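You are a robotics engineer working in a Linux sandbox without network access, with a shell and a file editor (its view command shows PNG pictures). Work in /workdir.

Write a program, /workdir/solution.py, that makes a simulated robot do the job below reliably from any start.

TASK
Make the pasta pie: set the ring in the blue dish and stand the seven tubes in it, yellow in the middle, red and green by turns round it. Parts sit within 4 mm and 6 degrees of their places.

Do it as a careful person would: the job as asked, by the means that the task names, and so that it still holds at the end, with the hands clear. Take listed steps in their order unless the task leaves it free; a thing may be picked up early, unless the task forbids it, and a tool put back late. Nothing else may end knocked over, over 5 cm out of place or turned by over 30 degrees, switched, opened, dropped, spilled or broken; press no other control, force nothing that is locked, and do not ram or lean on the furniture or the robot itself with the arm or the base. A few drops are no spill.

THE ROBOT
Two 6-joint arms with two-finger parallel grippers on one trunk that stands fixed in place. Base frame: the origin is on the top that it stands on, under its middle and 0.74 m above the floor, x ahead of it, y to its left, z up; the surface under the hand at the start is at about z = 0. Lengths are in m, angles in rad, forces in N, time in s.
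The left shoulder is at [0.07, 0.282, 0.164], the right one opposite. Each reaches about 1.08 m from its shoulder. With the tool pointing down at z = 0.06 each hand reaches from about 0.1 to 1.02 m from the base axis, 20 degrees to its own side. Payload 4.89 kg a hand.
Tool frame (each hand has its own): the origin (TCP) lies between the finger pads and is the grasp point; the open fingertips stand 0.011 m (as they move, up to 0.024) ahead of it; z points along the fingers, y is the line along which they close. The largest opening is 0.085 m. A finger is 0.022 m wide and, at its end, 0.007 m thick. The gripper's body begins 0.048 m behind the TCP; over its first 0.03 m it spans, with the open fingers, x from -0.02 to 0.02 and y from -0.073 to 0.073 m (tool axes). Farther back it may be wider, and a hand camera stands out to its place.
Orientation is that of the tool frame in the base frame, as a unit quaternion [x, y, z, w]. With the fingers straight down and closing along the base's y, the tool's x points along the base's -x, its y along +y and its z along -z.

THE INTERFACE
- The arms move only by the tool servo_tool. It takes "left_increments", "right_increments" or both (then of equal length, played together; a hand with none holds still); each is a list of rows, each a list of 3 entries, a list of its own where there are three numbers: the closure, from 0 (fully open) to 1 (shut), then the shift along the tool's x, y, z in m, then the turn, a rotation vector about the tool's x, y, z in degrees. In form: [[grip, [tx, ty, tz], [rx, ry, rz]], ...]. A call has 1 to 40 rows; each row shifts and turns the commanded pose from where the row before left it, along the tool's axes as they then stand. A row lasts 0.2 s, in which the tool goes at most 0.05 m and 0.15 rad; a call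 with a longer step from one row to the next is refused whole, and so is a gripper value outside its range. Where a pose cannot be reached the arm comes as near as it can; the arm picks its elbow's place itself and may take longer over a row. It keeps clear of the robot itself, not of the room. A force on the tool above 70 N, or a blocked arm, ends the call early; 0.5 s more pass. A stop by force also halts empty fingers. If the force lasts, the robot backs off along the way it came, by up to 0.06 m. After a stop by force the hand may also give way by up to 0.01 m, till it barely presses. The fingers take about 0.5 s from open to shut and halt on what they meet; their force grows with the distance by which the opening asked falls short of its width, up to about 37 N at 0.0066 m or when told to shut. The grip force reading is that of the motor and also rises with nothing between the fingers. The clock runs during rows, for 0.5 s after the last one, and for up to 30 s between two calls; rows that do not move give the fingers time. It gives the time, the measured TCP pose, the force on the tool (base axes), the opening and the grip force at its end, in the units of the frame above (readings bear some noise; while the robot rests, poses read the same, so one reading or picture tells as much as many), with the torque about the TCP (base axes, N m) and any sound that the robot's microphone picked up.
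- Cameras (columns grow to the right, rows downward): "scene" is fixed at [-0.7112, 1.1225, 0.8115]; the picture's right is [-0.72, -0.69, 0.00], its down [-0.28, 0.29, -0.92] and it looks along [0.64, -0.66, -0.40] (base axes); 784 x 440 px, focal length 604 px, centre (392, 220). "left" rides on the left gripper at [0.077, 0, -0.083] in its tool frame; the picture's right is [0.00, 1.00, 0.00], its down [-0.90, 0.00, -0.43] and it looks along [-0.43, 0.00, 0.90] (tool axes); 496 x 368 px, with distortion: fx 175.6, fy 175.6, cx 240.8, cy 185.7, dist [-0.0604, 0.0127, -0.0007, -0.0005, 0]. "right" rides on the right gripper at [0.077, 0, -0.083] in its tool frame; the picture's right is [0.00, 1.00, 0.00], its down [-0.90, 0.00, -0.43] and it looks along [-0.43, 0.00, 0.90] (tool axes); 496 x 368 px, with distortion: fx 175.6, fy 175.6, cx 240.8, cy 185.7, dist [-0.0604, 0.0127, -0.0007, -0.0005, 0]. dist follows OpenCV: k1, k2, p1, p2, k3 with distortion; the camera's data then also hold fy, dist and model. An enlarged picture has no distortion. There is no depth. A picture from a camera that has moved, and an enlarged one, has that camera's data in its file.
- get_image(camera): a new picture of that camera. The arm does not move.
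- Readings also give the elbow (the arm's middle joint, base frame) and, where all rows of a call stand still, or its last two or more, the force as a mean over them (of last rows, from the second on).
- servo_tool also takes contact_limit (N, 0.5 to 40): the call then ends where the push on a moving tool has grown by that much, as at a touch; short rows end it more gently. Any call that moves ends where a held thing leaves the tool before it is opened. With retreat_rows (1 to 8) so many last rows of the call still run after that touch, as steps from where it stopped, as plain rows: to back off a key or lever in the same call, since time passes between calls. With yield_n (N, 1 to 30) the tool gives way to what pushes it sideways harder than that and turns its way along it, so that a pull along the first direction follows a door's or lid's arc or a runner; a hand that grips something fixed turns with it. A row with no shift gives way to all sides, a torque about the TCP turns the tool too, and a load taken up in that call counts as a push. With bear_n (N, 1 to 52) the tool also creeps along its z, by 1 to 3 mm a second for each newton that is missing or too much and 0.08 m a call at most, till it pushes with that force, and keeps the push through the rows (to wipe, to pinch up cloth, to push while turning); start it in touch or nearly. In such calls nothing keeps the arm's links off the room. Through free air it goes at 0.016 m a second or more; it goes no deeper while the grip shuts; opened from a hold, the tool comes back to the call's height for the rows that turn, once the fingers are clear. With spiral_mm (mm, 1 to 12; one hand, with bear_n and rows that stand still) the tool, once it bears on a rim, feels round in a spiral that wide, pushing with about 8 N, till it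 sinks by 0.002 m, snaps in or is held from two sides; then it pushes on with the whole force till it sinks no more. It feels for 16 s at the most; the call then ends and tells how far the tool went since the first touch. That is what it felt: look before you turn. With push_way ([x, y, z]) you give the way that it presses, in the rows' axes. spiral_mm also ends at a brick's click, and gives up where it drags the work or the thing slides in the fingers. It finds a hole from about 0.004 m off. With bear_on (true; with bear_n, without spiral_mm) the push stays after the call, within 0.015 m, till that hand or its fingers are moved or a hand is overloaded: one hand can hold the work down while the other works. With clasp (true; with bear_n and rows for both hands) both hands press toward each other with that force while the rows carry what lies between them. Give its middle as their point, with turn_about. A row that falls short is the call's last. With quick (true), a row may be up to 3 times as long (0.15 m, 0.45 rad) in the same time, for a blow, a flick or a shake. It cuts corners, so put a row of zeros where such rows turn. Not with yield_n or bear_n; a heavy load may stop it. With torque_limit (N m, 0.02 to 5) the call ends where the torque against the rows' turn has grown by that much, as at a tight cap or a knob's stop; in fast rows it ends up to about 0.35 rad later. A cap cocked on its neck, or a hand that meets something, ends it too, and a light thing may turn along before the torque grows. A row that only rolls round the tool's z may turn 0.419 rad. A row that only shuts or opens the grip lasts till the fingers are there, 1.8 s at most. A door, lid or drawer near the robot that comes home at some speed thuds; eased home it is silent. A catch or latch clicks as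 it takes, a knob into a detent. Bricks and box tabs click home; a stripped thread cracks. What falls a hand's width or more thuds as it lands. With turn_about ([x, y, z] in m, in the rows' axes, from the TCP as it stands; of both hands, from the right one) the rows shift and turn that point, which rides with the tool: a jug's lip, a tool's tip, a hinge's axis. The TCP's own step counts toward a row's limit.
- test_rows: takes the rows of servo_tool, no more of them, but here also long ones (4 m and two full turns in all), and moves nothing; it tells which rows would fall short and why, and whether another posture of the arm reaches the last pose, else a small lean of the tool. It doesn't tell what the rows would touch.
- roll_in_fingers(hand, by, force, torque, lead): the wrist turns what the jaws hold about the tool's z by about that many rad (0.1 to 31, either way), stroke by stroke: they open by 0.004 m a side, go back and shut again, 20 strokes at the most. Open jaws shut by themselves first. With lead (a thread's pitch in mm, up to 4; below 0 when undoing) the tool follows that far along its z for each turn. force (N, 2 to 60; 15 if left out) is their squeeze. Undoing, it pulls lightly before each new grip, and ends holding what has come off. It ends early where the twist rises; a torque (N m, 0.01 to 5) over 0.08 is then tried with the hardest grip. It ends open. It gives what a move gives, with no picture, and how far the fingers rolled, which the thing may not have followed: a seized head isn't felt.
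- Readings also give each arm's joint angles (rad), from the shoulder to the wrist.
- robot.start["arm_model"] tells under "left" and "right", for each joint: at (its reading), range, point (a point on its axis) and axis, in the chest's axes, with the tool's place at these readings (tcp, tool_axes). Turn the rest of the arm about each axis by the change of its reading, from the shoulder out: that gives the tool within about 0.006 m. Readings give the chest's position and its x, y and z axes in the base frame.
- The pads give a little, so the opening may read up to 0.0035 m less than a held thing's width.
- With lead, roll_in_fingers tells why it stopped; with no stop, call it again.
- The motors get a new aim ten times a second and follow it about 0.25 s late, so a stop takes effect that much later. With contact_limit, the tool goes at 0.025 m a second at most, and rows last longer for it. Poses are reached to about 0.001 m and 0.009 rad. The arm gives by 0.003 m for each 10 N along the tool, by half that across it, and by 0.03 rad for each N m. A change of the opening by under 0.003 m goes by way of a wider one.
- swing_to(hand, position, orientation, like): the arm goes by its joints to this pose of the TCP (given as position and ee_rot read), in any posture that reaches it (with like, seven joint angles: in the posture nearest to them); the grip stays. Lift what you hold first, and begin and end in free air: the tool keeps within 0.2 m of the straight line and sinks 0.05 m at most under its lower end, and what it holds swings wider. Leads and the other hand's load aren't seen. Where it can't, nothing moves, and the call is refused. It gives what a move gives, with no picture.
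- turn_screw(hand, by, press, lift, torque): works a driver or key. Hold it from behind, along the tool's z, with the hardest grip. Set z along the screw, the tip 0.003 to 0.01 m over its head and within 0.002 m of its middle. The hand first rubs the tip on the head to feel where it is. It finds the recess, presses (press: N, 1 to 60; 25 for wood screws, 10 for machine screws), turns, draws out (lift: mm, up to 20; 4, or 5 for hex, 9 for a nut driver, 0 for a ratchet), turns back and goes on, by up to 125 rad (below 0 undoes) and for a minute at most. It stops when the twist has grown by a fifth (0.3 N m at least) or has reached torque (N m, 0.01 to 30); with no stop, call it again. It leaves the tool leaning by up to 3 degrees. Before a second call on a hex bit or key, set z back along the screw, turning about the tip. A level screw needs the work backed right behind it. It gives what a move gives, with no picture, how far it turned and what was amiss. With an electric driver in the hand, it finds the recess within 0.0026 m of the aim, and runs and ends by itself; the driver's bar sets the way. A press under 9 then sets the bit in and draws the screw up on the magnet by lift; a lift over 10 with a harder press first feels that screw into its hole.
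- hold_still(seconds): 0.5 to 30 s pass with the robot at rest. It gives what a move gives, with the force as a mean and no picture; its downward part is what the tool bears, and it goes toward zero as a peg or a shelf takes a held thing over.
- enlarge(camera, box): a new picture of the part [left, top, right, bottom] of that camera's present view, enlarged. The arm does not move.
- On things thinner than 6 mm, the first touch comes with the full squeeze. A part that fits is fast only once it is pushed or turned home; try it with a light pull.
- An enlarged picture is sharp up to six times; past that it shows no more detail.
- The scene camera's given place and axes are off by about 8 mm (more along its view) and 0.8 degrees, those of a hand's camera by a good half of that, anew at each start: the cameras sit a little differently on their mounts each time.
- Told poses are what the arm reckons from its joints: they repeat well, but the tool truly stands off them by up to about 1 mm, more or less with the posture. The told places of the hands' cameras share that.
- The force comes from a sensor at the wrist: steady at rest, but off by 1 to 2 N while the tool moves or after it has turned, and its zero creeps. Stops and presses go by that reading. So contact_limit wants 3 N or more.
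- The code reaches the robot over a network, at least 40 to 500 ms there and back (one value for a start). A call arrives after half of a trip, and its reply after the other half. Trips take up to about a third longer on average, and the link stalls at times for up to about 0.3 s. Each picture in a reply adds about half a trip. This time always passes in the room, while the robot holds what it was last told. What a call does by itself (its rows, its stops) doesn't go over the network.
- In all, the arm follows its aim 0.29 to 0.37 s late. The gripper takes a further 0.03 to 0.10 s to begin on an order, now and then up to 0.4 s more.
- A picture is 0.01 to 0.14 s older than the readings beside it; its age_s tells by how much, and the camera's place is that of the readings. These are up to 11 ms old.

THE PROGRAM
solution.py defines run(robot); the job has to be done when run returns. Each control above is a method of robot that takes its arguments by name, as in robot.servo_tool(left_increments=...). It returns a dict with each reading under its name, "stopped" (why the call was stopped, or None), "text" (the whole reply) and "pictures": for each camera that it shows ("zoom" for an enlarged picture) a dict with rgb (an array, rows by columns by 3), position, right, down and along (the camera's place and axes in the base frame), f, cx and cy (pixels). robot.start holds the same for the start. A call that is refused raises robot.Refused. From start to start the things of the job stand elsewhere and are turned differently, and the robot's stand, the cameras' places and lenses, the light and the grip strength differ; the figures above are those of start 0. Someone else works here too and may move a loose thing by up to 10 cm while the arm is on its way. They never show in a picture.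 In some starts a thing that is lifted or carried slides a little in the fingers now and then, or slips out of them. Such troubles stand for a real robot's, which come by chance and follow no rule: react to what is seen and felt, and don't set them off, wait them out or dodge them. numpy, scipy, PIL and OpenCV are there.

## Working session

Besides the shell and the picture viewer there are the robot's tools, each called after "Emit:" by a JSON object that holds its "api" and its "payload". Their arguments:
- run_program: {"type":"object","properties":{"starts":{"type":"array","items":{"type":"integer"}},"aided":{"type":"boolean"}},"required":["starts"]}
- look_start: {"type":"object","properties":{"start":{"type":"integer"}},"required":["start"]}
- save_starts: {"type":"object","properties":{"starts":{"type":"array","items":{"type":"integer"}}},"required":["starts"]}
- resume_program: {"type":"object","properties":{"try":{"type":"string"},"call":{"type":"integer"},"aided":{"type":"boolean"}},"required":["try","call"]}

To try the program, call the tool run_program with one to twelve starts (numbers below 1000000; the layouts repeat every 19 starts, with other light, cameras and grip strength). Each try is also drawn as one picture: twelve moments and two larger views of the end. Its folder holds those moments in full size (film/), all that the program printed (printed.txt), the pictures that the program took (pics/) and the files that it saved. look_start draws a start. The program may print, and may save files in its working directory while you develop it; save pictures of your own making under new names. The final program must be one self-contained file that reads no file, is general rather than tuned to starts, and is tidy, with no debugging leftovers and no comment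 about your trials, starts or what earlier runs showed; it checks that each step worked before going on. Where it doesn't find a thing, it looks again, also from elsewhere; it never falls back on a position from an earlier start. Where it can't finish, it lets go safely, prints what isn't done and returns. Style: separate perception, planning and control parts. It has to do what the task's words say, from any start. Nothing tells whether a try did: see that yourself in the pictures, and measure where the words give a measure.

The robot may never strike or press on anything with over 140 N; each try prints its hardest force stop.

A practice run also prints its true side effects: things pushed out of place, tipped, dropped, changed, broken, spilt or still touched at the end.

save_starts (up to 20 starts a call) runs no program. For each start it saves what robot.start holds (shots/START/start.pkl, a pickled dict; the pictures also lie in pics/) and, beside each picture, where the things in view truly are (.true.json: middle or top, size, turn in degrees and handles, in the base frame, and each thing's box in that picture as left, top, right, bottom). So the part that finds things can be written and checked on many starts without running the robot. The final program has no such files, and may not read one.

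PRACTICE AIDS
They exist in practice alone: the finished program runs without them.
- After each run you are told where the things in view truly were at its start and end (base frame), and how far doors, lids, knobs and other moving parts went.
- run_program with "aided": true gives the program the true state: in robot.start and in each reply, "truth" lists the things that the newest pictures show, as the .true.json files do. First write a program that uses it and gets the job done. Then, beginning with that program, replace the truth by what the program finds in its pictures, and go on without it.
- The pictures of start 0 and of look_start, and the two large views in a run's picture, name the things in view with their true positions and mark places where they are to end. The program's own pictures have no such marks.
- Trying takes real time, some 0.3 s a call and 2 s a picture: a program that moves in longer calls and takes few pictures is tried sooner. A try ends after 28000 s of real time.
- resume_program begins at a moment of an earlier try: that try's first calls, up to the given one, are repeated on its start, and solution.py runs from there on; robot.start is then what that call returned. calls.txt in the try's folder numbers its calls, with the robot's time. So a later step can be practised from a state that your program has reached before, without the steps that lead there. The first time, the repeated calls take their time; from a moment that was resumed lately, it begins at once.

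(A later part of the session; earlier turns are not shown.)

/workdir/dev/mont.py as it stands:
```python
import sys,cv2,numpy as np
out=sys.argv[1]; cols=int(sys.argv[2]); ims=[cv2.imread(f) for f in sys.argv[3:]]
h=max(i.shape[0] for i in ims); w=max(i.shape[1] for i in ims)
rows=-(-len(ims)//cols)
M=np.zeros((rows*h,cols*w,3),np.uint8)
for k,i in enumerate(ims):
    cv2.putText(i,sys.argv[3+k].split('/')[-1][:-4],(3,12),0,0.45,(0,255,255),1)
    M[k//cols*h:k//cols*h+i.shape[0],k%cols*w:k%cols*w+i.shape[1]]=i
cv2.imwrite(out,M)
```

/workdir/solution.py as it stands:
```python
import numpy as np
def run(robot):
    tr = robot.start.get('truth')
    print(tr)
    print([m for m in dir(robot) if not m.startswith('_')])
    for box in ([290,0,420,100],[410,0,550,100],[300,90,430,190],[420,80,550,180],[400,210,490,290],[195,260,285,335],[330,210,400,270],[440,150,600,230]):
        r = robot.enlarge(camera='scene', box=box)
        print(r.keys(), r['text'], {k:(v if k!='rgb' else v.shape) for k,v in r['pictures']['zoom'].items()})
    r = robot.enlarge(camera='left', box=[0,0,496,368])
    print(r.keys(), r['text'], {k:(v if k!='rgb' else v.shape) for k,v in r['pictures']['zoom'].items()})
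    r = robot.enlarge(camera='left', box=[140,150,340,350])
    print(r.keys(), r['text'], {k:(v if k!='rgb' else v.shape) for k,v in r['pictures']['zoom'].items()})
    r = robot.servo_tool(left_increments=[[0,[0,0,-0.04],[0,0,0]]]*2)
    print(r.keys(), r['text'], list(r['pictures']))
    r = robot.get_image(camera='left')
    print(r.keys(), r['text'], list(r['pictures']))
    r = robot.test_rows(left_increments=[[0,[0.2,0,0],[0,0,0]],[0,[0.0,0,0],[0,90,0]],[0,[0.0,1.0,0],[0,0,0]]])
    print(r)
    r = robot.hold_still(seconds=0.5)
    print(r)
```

View /workdir/dev/a.png

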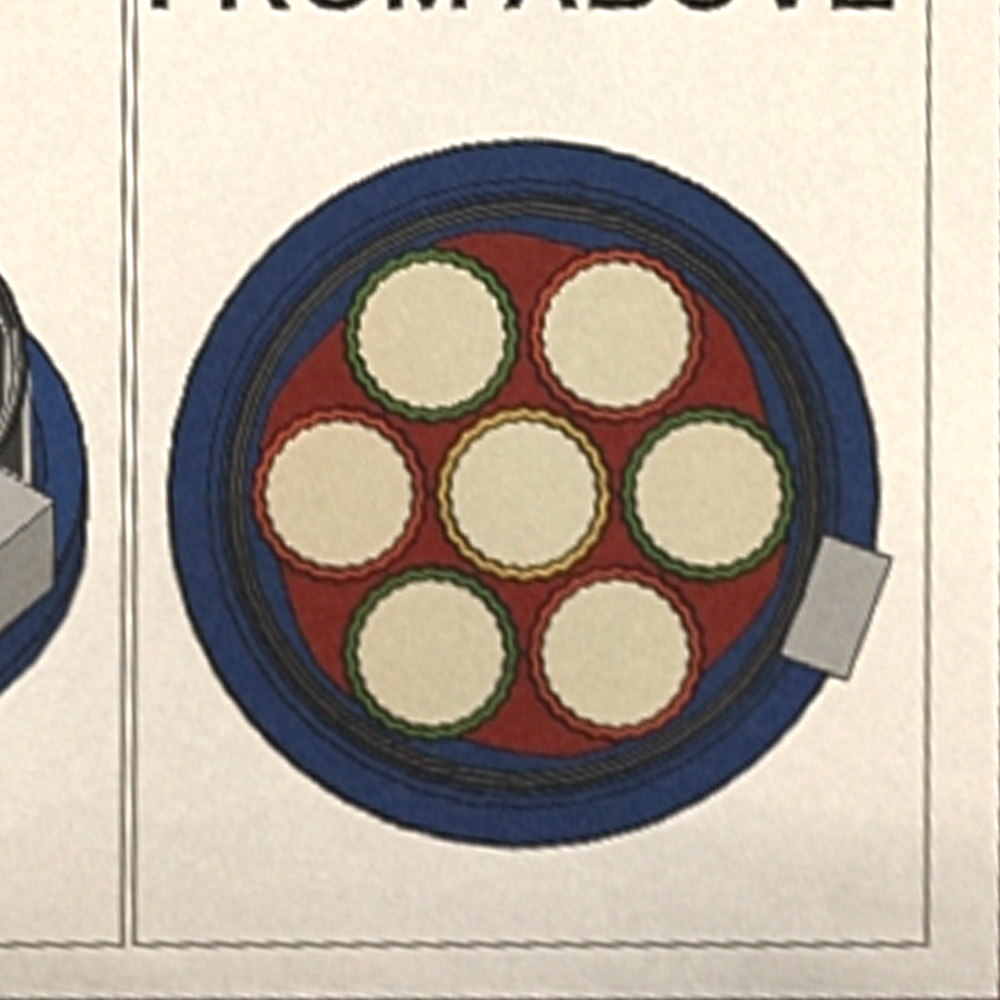

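```bash
cd /workdir; cat > dev/base.py <<'E'
import numpy as np, pickle
from scipy.spatial.transform import Rotation as Rot
R0=np.diag([-1.,1,-1])
def down(yaw=0,pitch=0):
    return Rot.from_euler('z',yaw,degrees=True).as_matrix()@R0@Rot.from_euler('y',pitch,degrees=True).as_matrix()
class B:
    def __init__(s,robot):
        s.r=robot; s.st=robot.start; s.g={'left':0.,'right':0.}; s.log=[]
    def pose(s,h): return np.array(s.st[h+'_position']),Rot.from_quat(s.st[h+'_ee_rot']).as_matrix()
    def call(s,h,rows,**k):
        for i in range(0,len(rows),40):
            s.st=s.r.servo_tool(**{h+'_increments':rows[i:i+40]},**k)
            if s.st['stopped']: print('  STOP',s.st['stopped']); break
        ex={k:v for k,v in s.st.items() if not k.startswith(('left_','right_','chest','left j','right j')) and k not in('text','truth','pictures','stopped','time_s')}
        if ex: print('  EX',ex)
    def move(s,h,p=None,R=None,step=0.045,still=0,**k):
        p0,Ra=s.pose(h); p=p0 if p is None else np.array(p,float); R=Ra if R is None else R
        w=Rot.from_matrix(Ra.T@R).as_rotvec()
        n=int(max(1,np.ceil(np.linalg.norm(p-p0)/step),np.ceil(np.linalg.norm(w)/0.14)))
        rows=[]
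        for i in range(n):
            Ri=Ra@Rot.from_rotvec(w*i/n).as_matrix()
            rows.append([s.g[h],(Ri.T@(p-p0)/n).tolist(),np.degrees(w/n).tolist()])
        rows+=[[s.g[h],[0,0,0],[0,0,0]]]*still
        s.call(h,rows,**k)
        p1,R1=s.pose(h)
        print('move',h,'t',s.st['time_s'],p1,'err',np.round((p1-p)*1000,1),np.round(Rot.from_matrix(R1@R.T).as_rotvec(degrees=True),2),'F',s.st[h+'_contact_force'],s.st.get(h+'_mean force'),'w',s.st[h+'_width'],s.st[h+'_grasp_force'])
    def grip(s,h,g,n=1):
        s.g[h]=float(g); s.call(h,[[float(g),[0,0,0],[0,0,0]]]*n)
        print('grip',h,g,'w',s.st[h+'_width'],'gf',s.st[h+'_grasp_force'],'F',s.st[h+'_contact_force'])
    def pic(s,h,tag,box=None):
        r=s.r.get_image(camera=h) if box is None else s.r.enlarge(camera=h,box=[int(b) for b in box])
        p=list(r['pictures'].values())[0]
        s.truth=r.get('truth')
        s.log.append(dict(tag=tag,hand=h,box=box,pic=p,st={k:v for k,v in s.st.items() if k not in('pictures','text')},truth=r.get('truth')))
        return p
    def save(s): pickle.dump(s.log,open('log.pkl','wb'))
E
cat dev/base.py - > solution.py <<'E'
def run(robot):
    b=B(robot)
    for h in ('left','right'):
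        p,R=b.pose(h); b.move(h,[p[0],p[1],0.34])
    b.move('left',[0.33,0.22,0.33],down(0,0)); b.move('right',[0.33,-0.22,0.33],down(0,0))
    b.pic('left','s0'); b.pic('right','s0')
    b.move('left',[0.30,0.22,0.3],down(0,25)); b.move('right',[0.30,-0.22,0.3],down(0,25))
    b.pic('left','s1'); b.pic('right','s1')
    b.pic('left','s1z',[90,30,390,252]); b.pic('right','s1z',[90,30,390,252])
    b.move('right',[0.4,-0.4,0.33],down(0,0))
    for g in (0.2,0.4,0.5,0.6,0.65,0.7,0.8,0.9,1.0):
        b.grip('left',g)
        if g in (0.65,1.0): b.pic('left','f',[160,160,320,280])
    b.move('left',[0.22,0.08,0.1],down(0,0))
    for g in (1.0,0.8,0.65,0.5,0.3,0.0):
        b.grip('left',g)
        b.move('left',[0.22,0.08,0.032],down(0,0),still=2)
        b.move('left',[0.22,0.08,0.0],down(0,0),step=0.001,contact_limit=4)
        b.grip('left',g,3); print(b.st['left_position'],b.st['left_mean force'])
        b.move('left',[0.22,0.08,0.04],down(0,0))
    b.move('left',[0.189,0.178,0.12],down(0,0))
    b.pic('left','t'); b.pic('left','tz',[160,140,320,260])
    b.grip('left',0.4)
    b.move('left',[0.189,0.178,0.048+0.022-0.011],down(0,0),step=0.02)
    b.pic('left','tz',[160,160,320,280])
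    for g in (0.66,0.7,0.74,0.78):
        b.grip('left',g)
    b.pic('left','held',[160,160,320,280])
    b.move('left',[0.189,0.178,0.13],down(0,0),still=3)
    b.pic('left','held',[160,160,320,280])
    b.move('left',[0.305,-0.039,0.11],down(0,0),still=3)
    b.pic('left','held'); b.pic('left','held',[140,130,340,280])
    b.move('left',[0.305,-0.039,0.075],down(0,0),still=3)
    b.move('left',[0.305,-0.039,0.05],down(0,0),step=0.001,contact_limit=4)
    b.grip('left',0.78,3); print(b.st['left_position'],b.st['left_mean force'])
    b.pic('left','held',[140,130,340,280]); print(b.truth)
    b.grip('left',0.55)
    b.move('left',[0.305,-0.039,0.13],down(0,0))
    b.grip('left',0)
    b.pic('left','d',[140,130,340,280]); print(b.truth)
    b.move('left',[0.404,0.071,0.13],down(90,0))
    b.move('left',[0.404,0.071,0.08],down(90,-20))
    b.pic('left','ly',[140,130,340,280])
    b.move('left',[0.38,0.071,0.13],down(0,0))
    b.move('left',[0.404,0.071,0.08],down(-90,-20))
    b.pic('left','ly',[140,130,340,280]); b.pic('scene','sc')
    b.save()
E
```

```text
(no output)
```

Emit:
{"api": "run_program", "payload": {"starts": [16], "aided": true}}

```text
start 16: the program ran to its end; ended at 110 s after 86 calls; force stops 0; side effects: none; picture: runs/004_start16/film.png
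truly, at the start (base frame, m): baking ring middle [0.425, 0.347, 0.017], turned -171.0 degrees; filled pasta tube middle [0.458, -0.323, 0.015], turned 98.0 degrees; filled pasta tube middle [0.189, 0.178, 0.024], turned 76.0 degrees; filled pasta tube middle [0.404, 0.071, 0.015], turned 9.0 degrees; filled pasta tube middle [0.305, -0.187, 0.034], turned 63.0 degrees; filled pasta tube middle [0.113, -0.027, 0.024], turned 141.0 degrees; filled pasta tube middle [0.43, -0.176, 0.015], turned 100.0 degrees; filled pasta tube middle [0.152, -0.13, 0.024], turned 13.0 degrees; leaflet middle [0.569, -0.03, 0.133], turned -91.0 degrees; floured board middle [0.346, 0.162, 0.005], turned -80.0 degrees; floured board middle [0.34, -0.238, 0.005], turned -74.0 degrees; iron pie dish middle [0.305, -0.039, 0.009], turned -90.0 degrees
truly, at the end (base frame, m): baking ring middle [0.425, 0.347, 0.017], turned -171.0 degrees; filled pasta tube middle [0.458, -0.323, 0.015], turned 98.0 degrees; filled pasta tube middle [0.304, -0.04, 0.032], turned 77.0 degrees; filled pasta tube middle [0.404, 0.071, 0.015], turned 9.0 degrees; filled pasta tube middle [0.305, -0.187, 0.034], turned 63.0 degrees; filled pasta tube middle [0.113, -0.027, 0.024], turned 141.0 degrees; filled pasta tube middle [0.43, -0.176, 0.015], turned 100.0 degrees; filled pasta tube middle [0.152, -0.13, 0.024], turned 13.0 degrees; floured board middle [0.346, 0.162, 0.005], turned -80.0 degrees; iron pie dish middle [0.305, -0.039, 0.009], turned -90.0 degrees; leaflet middle [0.569, -0.03, 0.133], turned -91.0 degrees; floured board middle [0.34, -0.238, 0.005], turned -74.0 degrees
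 0.193, 0.265], 'yaw': -91.0, 'tilt': 0, 'foot_top_z': [0.0, 0.265]}]
grip left 0.55 w 0.0384 gf 0.1 F [-0.2, 0.5, -0.4]
move left t 96.7 [ 0.3049 -0.039   0.1303] err [-0.1  0.   0.3] [ 0.   -0.11 -0.11] F [-0.1, 0.0, -0.7] None w 0.0384 0.0
grip left 0 w 0.0848 gf 0.1 F [-0.3, 0.1, -0.8]
[{'name': 'baking ring', 'centre': [0.425, 0.347, 0.017], 'size': [0.112, 0.099, 0.034], 'yaw': -171.0, 'tilt': 0, 'foot_top_z': [0.0, 0.034]}, {'name': 'filled pasta tube', 'centre': [0.458, -0.323, 0.015], 'size': [0.03, 0.03, 0.048], 'yaw': 98.0, 'tilt': 90, 'foot_top_z': [-0.006, 0.036]}, {'name': 'filled pasta tube', 'centre': [0.304, -0.04, 0.032], 'size': [0.03, 0.03, 0.048], 'yaw': 77.0, 'tilt': 0, 'foot_top_z': [0.008, 0.056]}, {'name': 'filled pasta tube', 'centre': [0.404, 0.071, 0.015], 'size': [0.03, 0.03, 0.048], 'yaw': 9.0, 'tilt': 90, 'foot_top_z': [-0.006, 0.036]}, {'name': 'filled pasta tube', 'centre': [0.305, -0.187, 0.034], 'size': [0.03, 0.03, 0.048], 'yaw': 63.0, 'tilt': 0, 'foot_top_z': [0.01, 0.058]}, {'name': 'filled pasta tube', 'centre': [0.113, -0.027, 0.024], 'size': [0.03, 0.03, 0.048], 'yaw': 141.0, 'tilt': 0, 'foot_top_z': [0.0, 0.048]}, {'name': 'filled pasta tube', 'centre': [0.43, -0.176, 0.015], 'size': [0.03, 0.03, 0.048], 'yaw': 100.0, 'tilt': 90, 'foot_top_z': [-0.003, 0.032]}, {'name': 'filled pasta tube', 'centre': [0.152, -0.13, 0.024], 'size': [0.03, 0.03, 0.048], 'yaw': 13.0, 'tilt': 0, 'foot_top_z': [0.0, 0.048]}, {'name': 'iron pie dish', 'centre': [0.305, -0.039, 0.009], 'size': [0.12, 0.12, 0.017], 'yaw': -90.0, 'tilt': 0, 'foot_top_z': [0.0, 0.017]}, {'name': 'floured board', 'centre': [0.34, -0.238, 0.005], 'size': [0.13, 0.14, 0.01], 'yaw': -74.0, 'tilt': 0, 'foot_top_z': [0.0, 0.01]}, {'name': 'floured board', 'centre': [0.346, 0.162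, 0.005], 'size': [0.13, 0.14, 0.01], 'yaw': -80.0, 'tilt': 0, 'foot_top_z': [0.0, 0.01]}, {'name': 'leaflet', 'centre': [0.569, -0.03, 0.133], 'size': [0.42, 0.193, 0.265], 'yaw': -91.0, 'tilt': 0, 'foot_top_z': [0.0, 0.265]}]
move left t 101.5 [0.4031 0.0718 0.1298] err [-0.9  0.8 -0.2] [0.16 0.49 0.32] F [4.5, 0.3, -0.8] None w 0.0848 0.1
move left t 102.8 [0.4047 0.07   0.0799] err [ 0.7 -1.  -0.1] [-0.05 -0.07 -0.09] F [4.4, 0.8, -1.3] None w 0.0848 0.1
move left t 106.2 [0.3792 0.0722 0.1303] err [-0.8  1.2  0.3] [-0.34  0.   -0.23] F [-0.4, 0.3, -0.5] None w 0.0848 0.1
move left t 109.3 [0.4045 0.0707 0.0792] err [ 0.5 -0.3 -0.8] [0.29 0.04 0.24] F [-4.8, 0.8, 0.5] None w 0.0848 0.0
```

```bash
cd /workdir; ls runs/004_start16 runs/004_start16/pics | grep -v json | tr '\n' ' '; grep -v "^\[{" runs/004_start16/printed.txt | cut -c1-220; python3 dev/mont.py dev/a.png 4 $(ls runs/004_start16/pics/*.png | grep -v '/000_\|scene')
```

```text
runs/004_start16: calls.txt film film.png log.pkl pics printed.txt solution.py  runs/004_start16/pics: 000_left.png 000_right.png 000_scene.png 006_left.png 007_right.png 010_left.png 011_right.png 012_zoom.png 013_zoom.png 022_zoom.png 027_zoom.png 067_left.png 068_zoom.png 072_zoom.png 078_zoom.png 080_zoom.png 083_left.png 084_zoom.png 089_zoom.png 093_zoom.png 097_zoom.png 101_zoom.png 102_scene.png move left t 0.9 [0.5054 0.2431 0.3394] err [ 0.  -0.2 -0.6] [ 0.   -0.11  0.  ] F [-0.1, -0.2, -0.7] None w 0.0852 0.0
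move right t 2.1 [ 0.5803 -0.1877  0.3398] err [ 0.   0.1 -0.2] [0. 0. 0.] F [-0.3, 0.4, -0.2] None w 0.0852 0.1
move left t 3.6 [0.3294 0.2211 0.3304] err [-0.6  1.1  0.4] [ 0.   -0.23  0.  ] F [0.3, -0.2, -0.2] None w 0.0852 0.1
move right t 5.7 [ 0.33   -0.2202  0.3298] err [ 0.  -0.2 -0.2] [0. 0. 0.] F [-0.2, 0.5, -0.1] None w 0.0852 0.1
move left t 7.7 [0.2995 0.22   0.3001] err [-0.5  0.   0.1] [-0.25 -0.04 -0.06] F [0.2, -0.1, 0.0] None w 0.0852 0.0
move right t 9.2 [ 0.3002 -0.22    0.3008] err [0.2 0.  0.8] [ 0.11 -0.18 -0.02] F [-0.4, 0.7, 1.0] None w 0.0852 0.1
move right t 11.8 [ 0.3998 -0.4001  0.3298] err [-0.2 -0.1 -0.2] [ 0.23  0.34 -0.23] F [-1.0, 1.1, 0.2] None w 0.0852 0.0
grip left 0.2 w 0.0684 gf 0.0 F [0.1, -0.1, 0.2]
grip left 0.4 w 0.0512 gf 0.1 F [0.3, -0.3, 0.3]
grip left 0.5 w 0.0424 gf 0.1 F [0.2, -0.1, 0.0]
grip left 0.6 w 0.0344 gf 0.0 F [0.0, -0.6, 0.2]
grip left 0.65 w 0.0304 gf 0.0 F [0.1, -0.3, 0.3]
grip left 0.7 w 0.0252 gf 0.1 F [0.3, -0.4, 0.2]
grip left 0.8 w 0.0172 gf 0.0 F [0.2, -0.4, 0.1]
grip left 0.9 w 0.0084 gf 0.0 F [0.3, -0.4, 0.1]
grip left 1.0 w 0.0 gf 31.2 F [0.3, -0.1, 0.3]
move left t 24.6 [0.2205 0.0812 0.1   ] err [0.5 1.2 0. ] [ 0.46 -0.11  0.34] F [0.1, -0.2, 0.0] None w 0.0 31.1
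grip left 1.0 w 0.0 gf 31.1 F [-0.1, 0.1, -0.3]
move left t 27.1 [0.2198 0.0791 0.0315] err [-0.2 -0.9 -0.5] [ 0.11  0.23 -0.11] F [0.1, -0.1, -0.1] [0.5, -0.56, -0.35] w 0.0 31.2
  STOP stopped in row 10 (left hand): the force on the tool changed by as much as was asked; the commanded pose now lies on the row's line, as far along as the tool got
  EX {'stopped in row 10 (left hand)': "the force on the tool changed by as much as was asked; the commanded pose now lies on the row's line, as far along as the tool got"}
move left t 29.7 [0.2195 0.079  0.024 ] err [-0.5 -1.  24. ] [ 0.11  0.23 -0.11] F [-0.3, 0.1, 0.4] None w 0.0 31.3
grip left 1.0 w 0.0 gf 31.6 F [-0.2, 0.2, 0.3]
[0.2194, 0.0791, 0.024] [-0.28, 0.08, 0.33]
move left t 32.0 [0.2202 0.0799 0.0402] err [ 0.2 -0.1  0.2] [-0.23  0.   -0.11] F [0.1, -0.3, -0.1] None w 0.0 31.2
grip left 0.8 w 0.0168 gf 0.1 F [0.4, -0.1, -0.5]
move left t 34.5 [0.22   0.0809 0.0319] err [ 0.   0.9 -0.1] [-0.23  0.   -0.11] F [-0.1, 0.0, -0.1] [-0.02, -0.17, -0.25] w 0.0168 0.1
  STOP stopped in row 10 (left hand): the force on the tool changed by as much as was asked; the commanded pose now lies on the row's line, as far along as the tool got
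  EX {'stopped in row 10 (left hand)': "the force on the tool changed by as much as was asked; the commanded pose now lies on the row's line, as far along as the tool got"}
move left t 37.3 [0.2204 0.0798 0.0242] err [ 0.4 -0.2 24.2] [ 0.34  0.11 -0.11] F [0.3, 0.0, 0.6] None w 0.0168 0.0
grip left 0.8 w 0.0168 gf 0.1 F [0.2, 0.2, 0.4]
[0.2203, 0.0798, 0.0242] [0.42, -0.15, 0.48]
move left t 39.5 [0.2198 0.0809 0.0403] err [-0.2  0.9  0.3] [-0.23  0.   -0.11] F [0.2, -0.3, -0.3] None w 0.0168 0.0
grip left 0.65 w 0.03 gf 0.1 F [0.1, -0.2, -0.6]
move left t 42.0 [0.2201 0.08   0.0315] err [ 0.1  0.  -0.5] [0.34 0.11 0.46] F [0.5, -0.3, 0.3] [0.28, -0.23, 0.09] w 0.03 0.1
  STOP stopped in row 11 (left hand): the force on the tool changed by as much as was asked; the commanded pose now lies on the row's line, as far along as the tool got
  EX {'stopped in row 11 (left hand)': "the force on the tool changed by as much as was asked; the commanded pose now lies on the row's line, as far along as the tool got"}
move left t 44.9 [0.22   0.0798 0.0236] err [ 0.  -0.2 23.6] [0.23 0.11 0.46] F [-0.1, -0.1, 0.5] None w 0.03 0.0
grip left 0.65 w 0.03 gf 0.1 F [0.1, -0.2, 0.3]
[0.22, 0.0798, 0.0236] [-0.09, -0.08, 0.3]
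move left t 47.2 [0.2199 0.0802 0.0407] err [-0.1  0.2  0.7] [-0.34 -0.11 -0.11] F [0.1, -0.1, -0.4] None w 0.03 0.0
grip left 0.5 w 0.0428 gf 0.0 F [-0.2, 0.0, -0.7]
move left t 49.7 [0.2199 0.0799 0.0315] err [-0.1 -0.1 -0.5] [ 0.23  0.11 -0.11] F [-0.3, -0.2, -0.3] [-0.22, -0.18, -0.39] w 0.0428 0.0
  STOP stopped in row 12 (left hand): the force on the tool changed by as much as was asked; the commanded pose now lies on the row's line, as far along as the tool got
  EX {'stopped in row 12 (left hand)': "the force on the tool changed by as much as was asked; the commanded pose now lies on the row's line, as far along as the tool got"}
move left t 52.7 [0.2198 0.0799 0.0224] err [-0.2 -0.1 22.4] [ 0.23  0.11 -0.11] F [0.1, 0.2, 0.6] None w 0.0428 0.2
grip left 0.5 w 0.0428 gf 0.1 F [-0.1, 0.2, 0.5]
[0.2198, 0.0799, 0.0224] [0.03, 0.25, 0.42]
move left t 55.1 [0.2203 0.0801 0.0397] err [ 0.3  0.1 -0.3] [-0.34 -0.11 -0.11] F [0.1, 0.0, -0.5] None w 0.0428 0.1
grip left 0.3 w 0.06 gf 0.1 F [0.2, 0.2, -0.2]
move left t 57.6 [0.2199 0.0801 0.032 ] err [-0.1  0.1  0. ] [ 0.23  0.   -0.11] F [0.3, -0.2, 0.2] [0.14, -0.02, -0.09] w 0.06 0.0
  STOP stopped in row 16 (left hand): the force on the tool changed by as much as was asked; the commanded pose now lies on the row's line, as far along as the tool got
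  EX {'stopped in row 16 (left hand)': "the force on the tool changed by as much as was asked; the commanded pose now lies on the row's line, as far along as the tool got"}
move left t 61.5 [0.2199 0.0802 0.019 ] err [-0.1  0.2 19. ] [ 0.11  0.   -0.11] F [-0.2, 0.0, 0.7] None w 0.06 0.0
grip left 0.3 w 0.06 gf 0.0 F [0.1, -0.1, 0.3]
[0.2199, 0.0801, 0.019] [0.0, -0.02, 0.58]
move left t 63.8 [0.2199 0.0801 0.04  ] err [-0.1  0.1  0. ] [-0.46 -0.11 -0.11] F [-0.1, -0.2, -0.6] None w 0.06 0.1
grip left 0.0 w 0.0848 gf 0.1 F [0.2, -0.4, -0.4]
move left t 66.3 [0.2201 0.08   0.0325] err [0.1 0.  0.5] [0.11 0.   0.46] F [0.0, 0.1, 0.3] [0.04, -0.12, -0.09] w 0.0848 0.0
  STOP stopped in row 24 (left hand): the force on the tool changed by as much as was asked; the commanded pose now lies on the row's line, as far along as the tool got
  EX {'stopped in row 24 (left hand)': "the force on the tool changed by as much as was asked; the commanded pose now lies on the row's line, as far along as the tool got"}
move left t 71.8 [0.2202 0.0798 0.0109] err [ 0.2 -0.2 10.9] [ 0.11  0.   -0.11] F [0.0, 0.1, 0.8] None w 0.0852 0.8
grip left 0.0 w 0.0852 gf 0.1 F [-0.2, 0.0, 0.6]
[0.2202, 0.0798, 0.0109] [-0.11, 0.04, 0.67]
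move left t 74.0 [0.2198 0.0801 0.0403] err [-0.2  0.1  0.3] [ 0.11  0.   -0.11] F [-0.1, -0.1, -0.8] None w 0.0848 0.0
move left t 75.4 [0.1878 0.1779 0.1191] err [-1.2 -0.1 -0.9] [-0.23 -0.11  0.34] F [0.0, -0.1, -0.5] None w 0.0848 0.0
grip left 0.4 w 0.0508 gf 0.1 F [-0.2, -0.3, -0.6]
move left t 78.5 [0.1899 0.1779 0.0598] err [ 0.9 -0.1  0.8] [-0.34  0.11 -0.11] F [0.1, 0.2, -0.3] None w 0.0508 0.1
grip left 0.66 w 0.0296 gf 1.5 F [0.1, -0.5, 0.0]
grip left 0.7 w 0.0296 gf 15.8 F [0.2, -0.4, 0.1]
grip left 0.74 w 0.0296 gf 38.1 F [0.0, -0.4, 0.1]
grip left 0.78 w 0.0296 gf 37.5 F [0.0, -0.2, 0.0]
move left t 85.1 [0.1896 0.1786 0.1302] err [0.6 0.6 0.2] [-0.23  0.34 -0.11] F [-0.1, -0.5, -1.1] [-0.48, 0.02, -0.59] w 0.0296 38.2
move left t 87.9 [ 0.305  -0.0388  0.1089] err [ 0.   0.2 -1.1] [ 0.23 -0.11 -0.11] F [-0.1, 0.3, -0.8] [0.14, -0.45, -0.87] w 0.0296 37.0
move left t 89.8 [ 0.3054 -0.0395  0.0748] err [ 0.4 -0.5 -0.2] [0.   0.   0.46] F [0.3, -0.3, -0.4] [0.22, -0.51, -0.75] w 0.0296 37.0
  STOP stopped in row 10 (left hand): the force on the tool changed by as much as was asked; the commanded pose now lies on the row's line, as far along as the tool got
  EX {'stopped in row 10 (left hand)': "the force on the tool changed by as much as was asked; the commanded pose now lies on the row's line, as far along as the tool got"}
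move left t 92.4 [ 0.3052 -0.0397  0.0677] err [ 0.2 -0.7 17.7] [ 0.   -0.11 -0.11] F [-0.4, 0.6, 0.2] None w 0.0296 37.3
grip left 0.78 w 0.0296 gf 37.6 F [-0.3, 0.5, 0.1]
[0.3052, -0.0397, 0.0677] [-0.19, 0.56, -0.07]
grip left 0.55 w 0.0384 gf 0.1 F [-0.2, 0.5, -0.4]
move left t 96.7 [ 0.3049 -0.039   0.1303] err [-0.1  0.   0.3] [ 0.   -0.11 -0.11] F [-0.1, 0.0, -0.7] None w 0.0384 0.0
grip left 0 w 0.0848 gf 0.1 F [-0.3, 0.1, -0.8]
move left t 101.5 [0.4031 0.0718 0.1298] err [-0.9  0.8 -0.2] [0.16 0.49 0.32] F [4.5, 0.3, -0.8] None w 0.0848 0.1
move left t 102.8 [0.4047 0.07   0.0799] err [ 0.7 -1.  -0.1] [-0.05 -0.07 -0.09] F [4.4, 0.8, -1.3] None w 0.0848 0.1
move left t 106.2 [0.3792 0.0722 0.1303] err [-0.8  1.2  0.3] [-0.34  0.   -0.23] F [-0.4, 0.3, -0.5] None w 0.0848 0.1
move left t 109.3 [0.4045 0.0707 0.0792] err [ 0.5 -0.3 -0.8] [0.29 0.04 0.24] F [-4.8, 0.8, 0.5] None w 0.0848 0.0
```

View /workdir/dev/a.png

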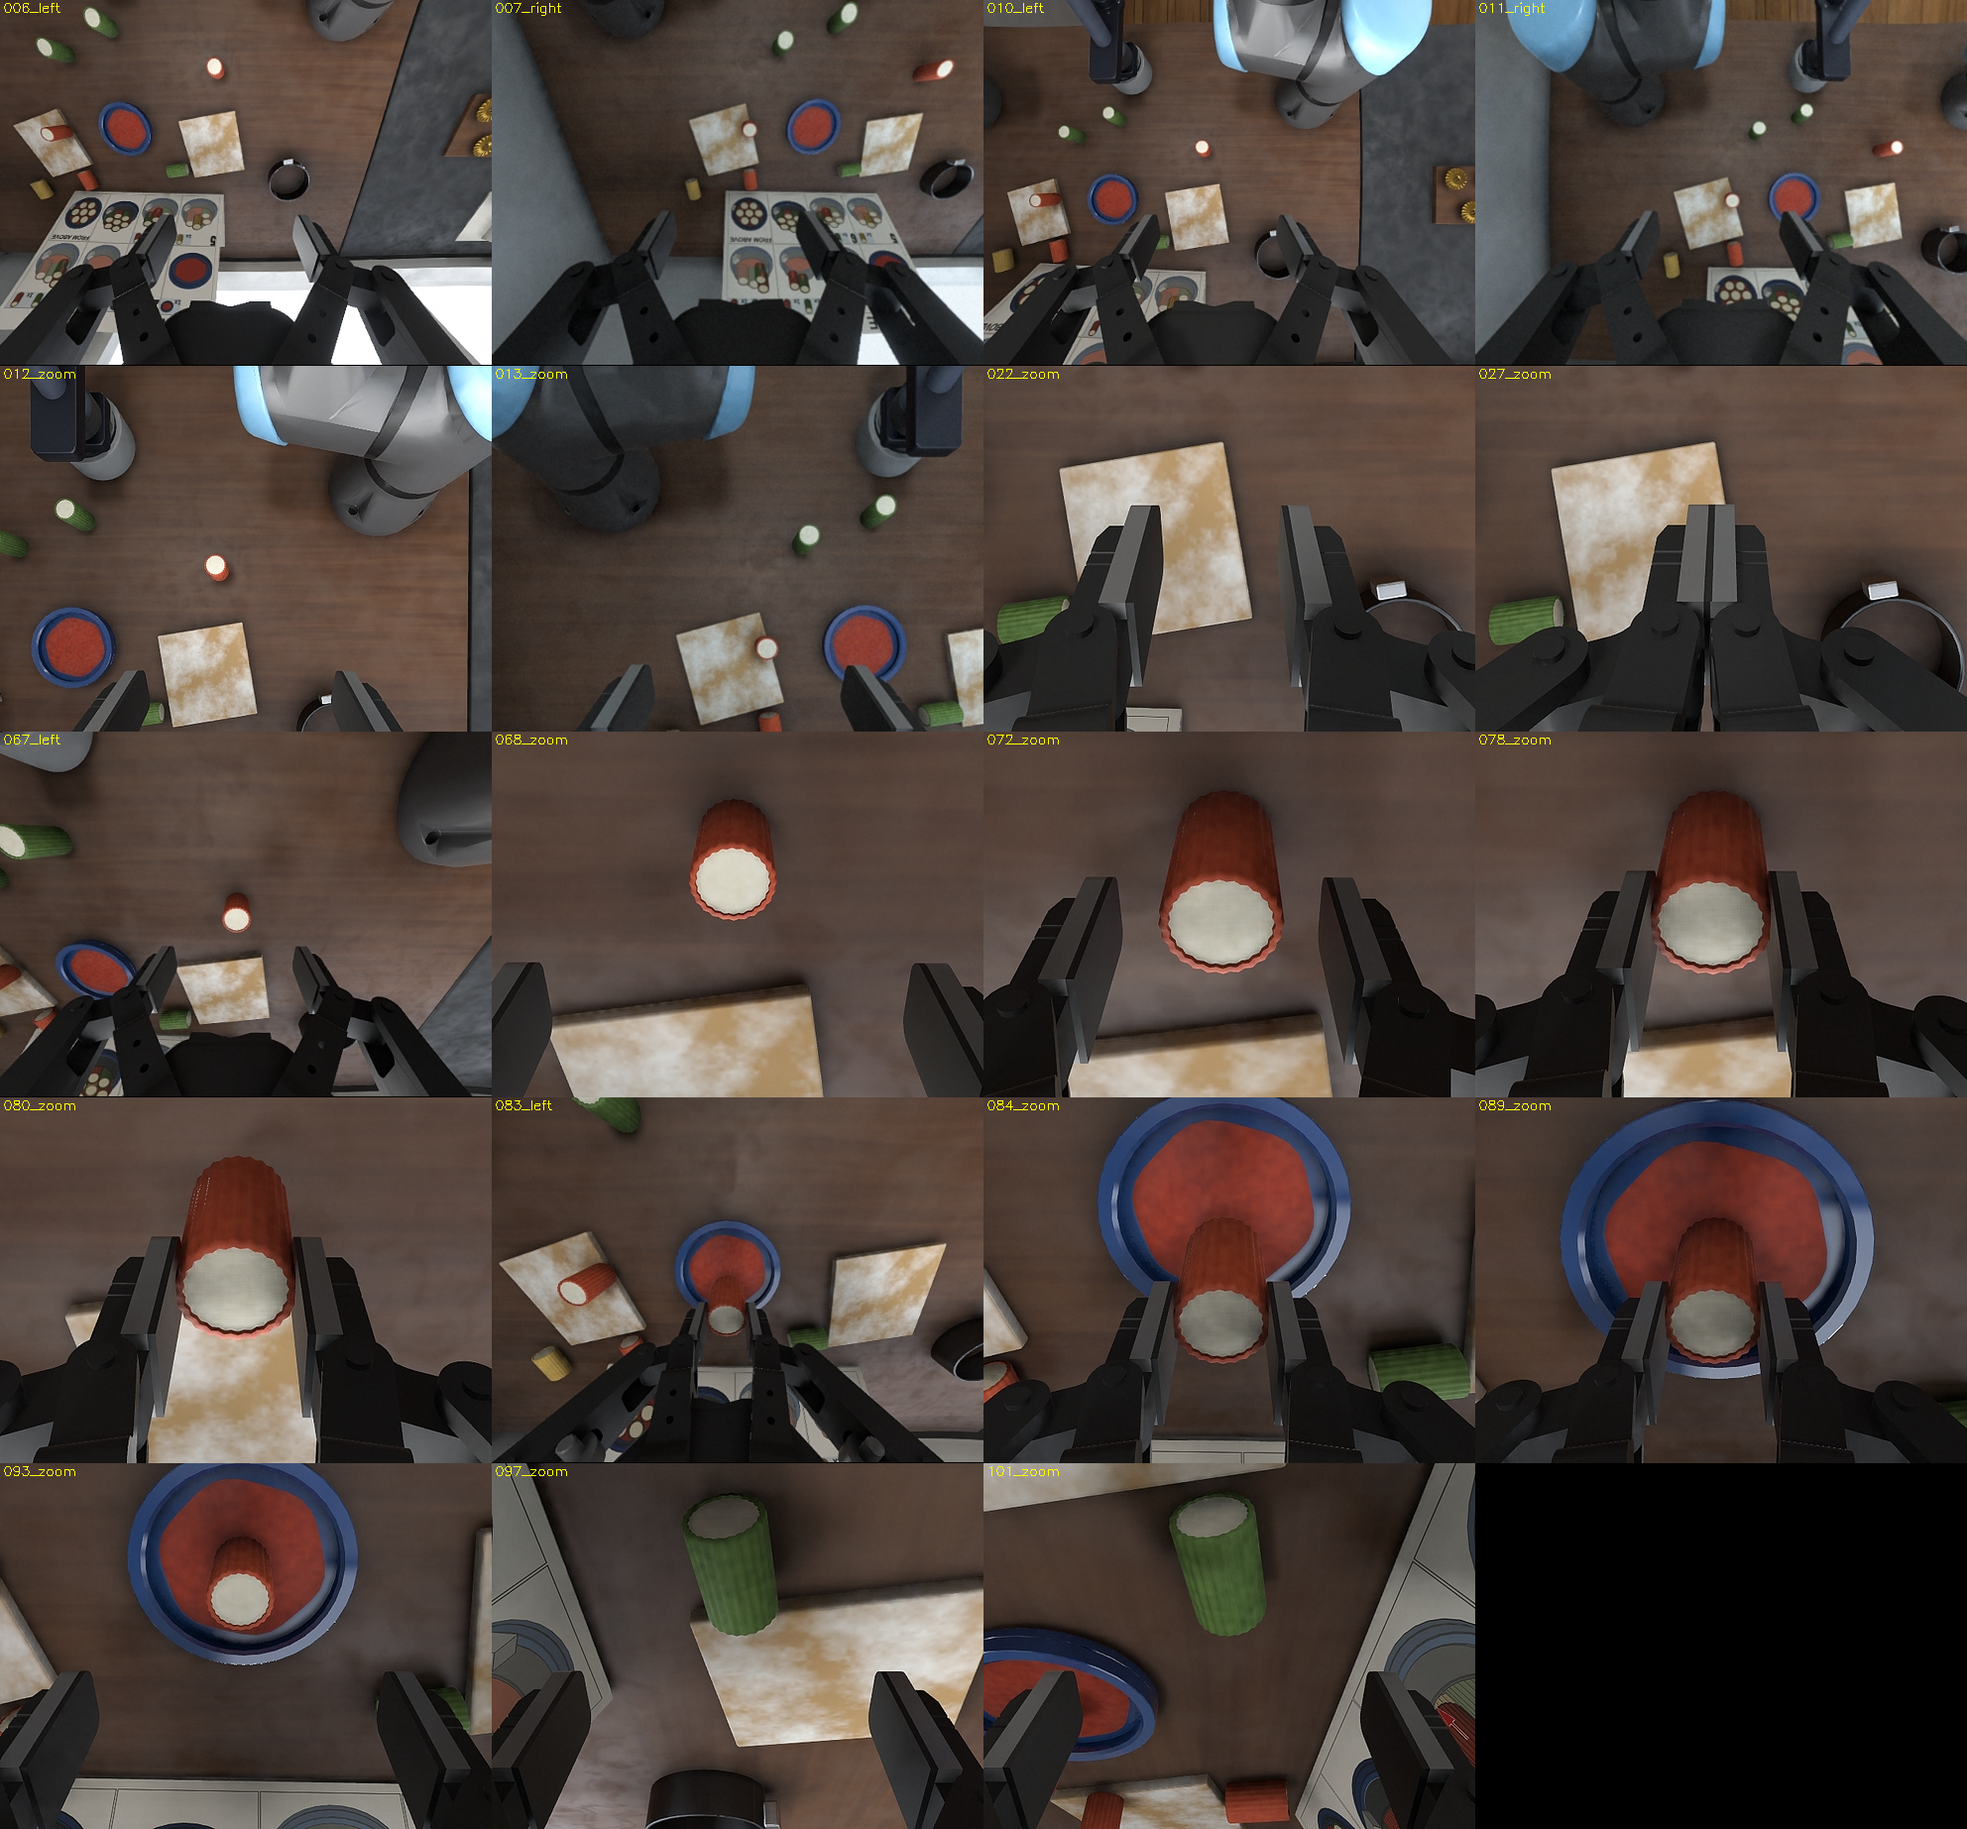

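```bash
cd /workdir; cat dev/base.py - > solution.py <<'E'
def run(robot):
    b=B(robot)
    things={}
    def note():
        for t in b.truth: things[(t['name'],round(t['centre'][0],2),round(t['centre'][1],2))]=t
    for h in ('left','right'):
        p,R=b.pose(h); b.move(h,[p[0],p[1],0.36])
    S={'left':1,'right':-1}
    for h in S: b.move(h,[0.44,0.3*S[h],0.36],down(0,18))
    for h in S:
        b.pic(h,'park'); note()
        b.pic(h,'parkz',[0,0,300,222]); note(); b.pic(h,'parkz',[196,0,496,222]); note()
    for h in S:
        b.move(h,[0.3,0.1*S[h],0.3],down(0,25)); b.pic(h,'mid'); note()
        d=[t for t in things.values() if 'dish' in t['name']]
        d=np.array(d[0]['centre'] if d else [0.355,-0.089,0]); d[2]=0
        for off,yaw in (((0,0,0.26),0),((0,0.07,0.14),0),((0,-0.07,0.14),0),((0,0,0.12),-110*S[h]),((0,0,0.12),0),((0,0,0.12),100*S[h])):
            b.move(h,d+off,down(yaw,0),still=1); b.pic(h,'cal',[110,100,370,293] if off[1] else [160,120,320,240])
        b.move(h,d+[0,0,0.2],down(0,0))
        for t in list(things.values()):
            c=np.array(t['centre'])
            if ('tube' in t['name'] or 'ring' in t['name']) and c[1]*S[h]>0 and np.hypot(c[0]-0.06,abs(c[1])-0.42)>0.3 and 0.2<c[0]<d[0]+0.1:
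                b.move(h,[c[0],c[1],0.13],down(0,0),still=1); b.pic(h,'ring' if 'ring' in t['name'] else 'tube',[160,120,320,240])
        p,R=b.pose(h); b.move(h,[p[0],p[1],0.3])
        b.move(h,[0.44,0.3*S[h],0.36],down(0,18))
    b.log[0]['things']=list(things.values())
    b.save()
E
```

```text
(no output)
```

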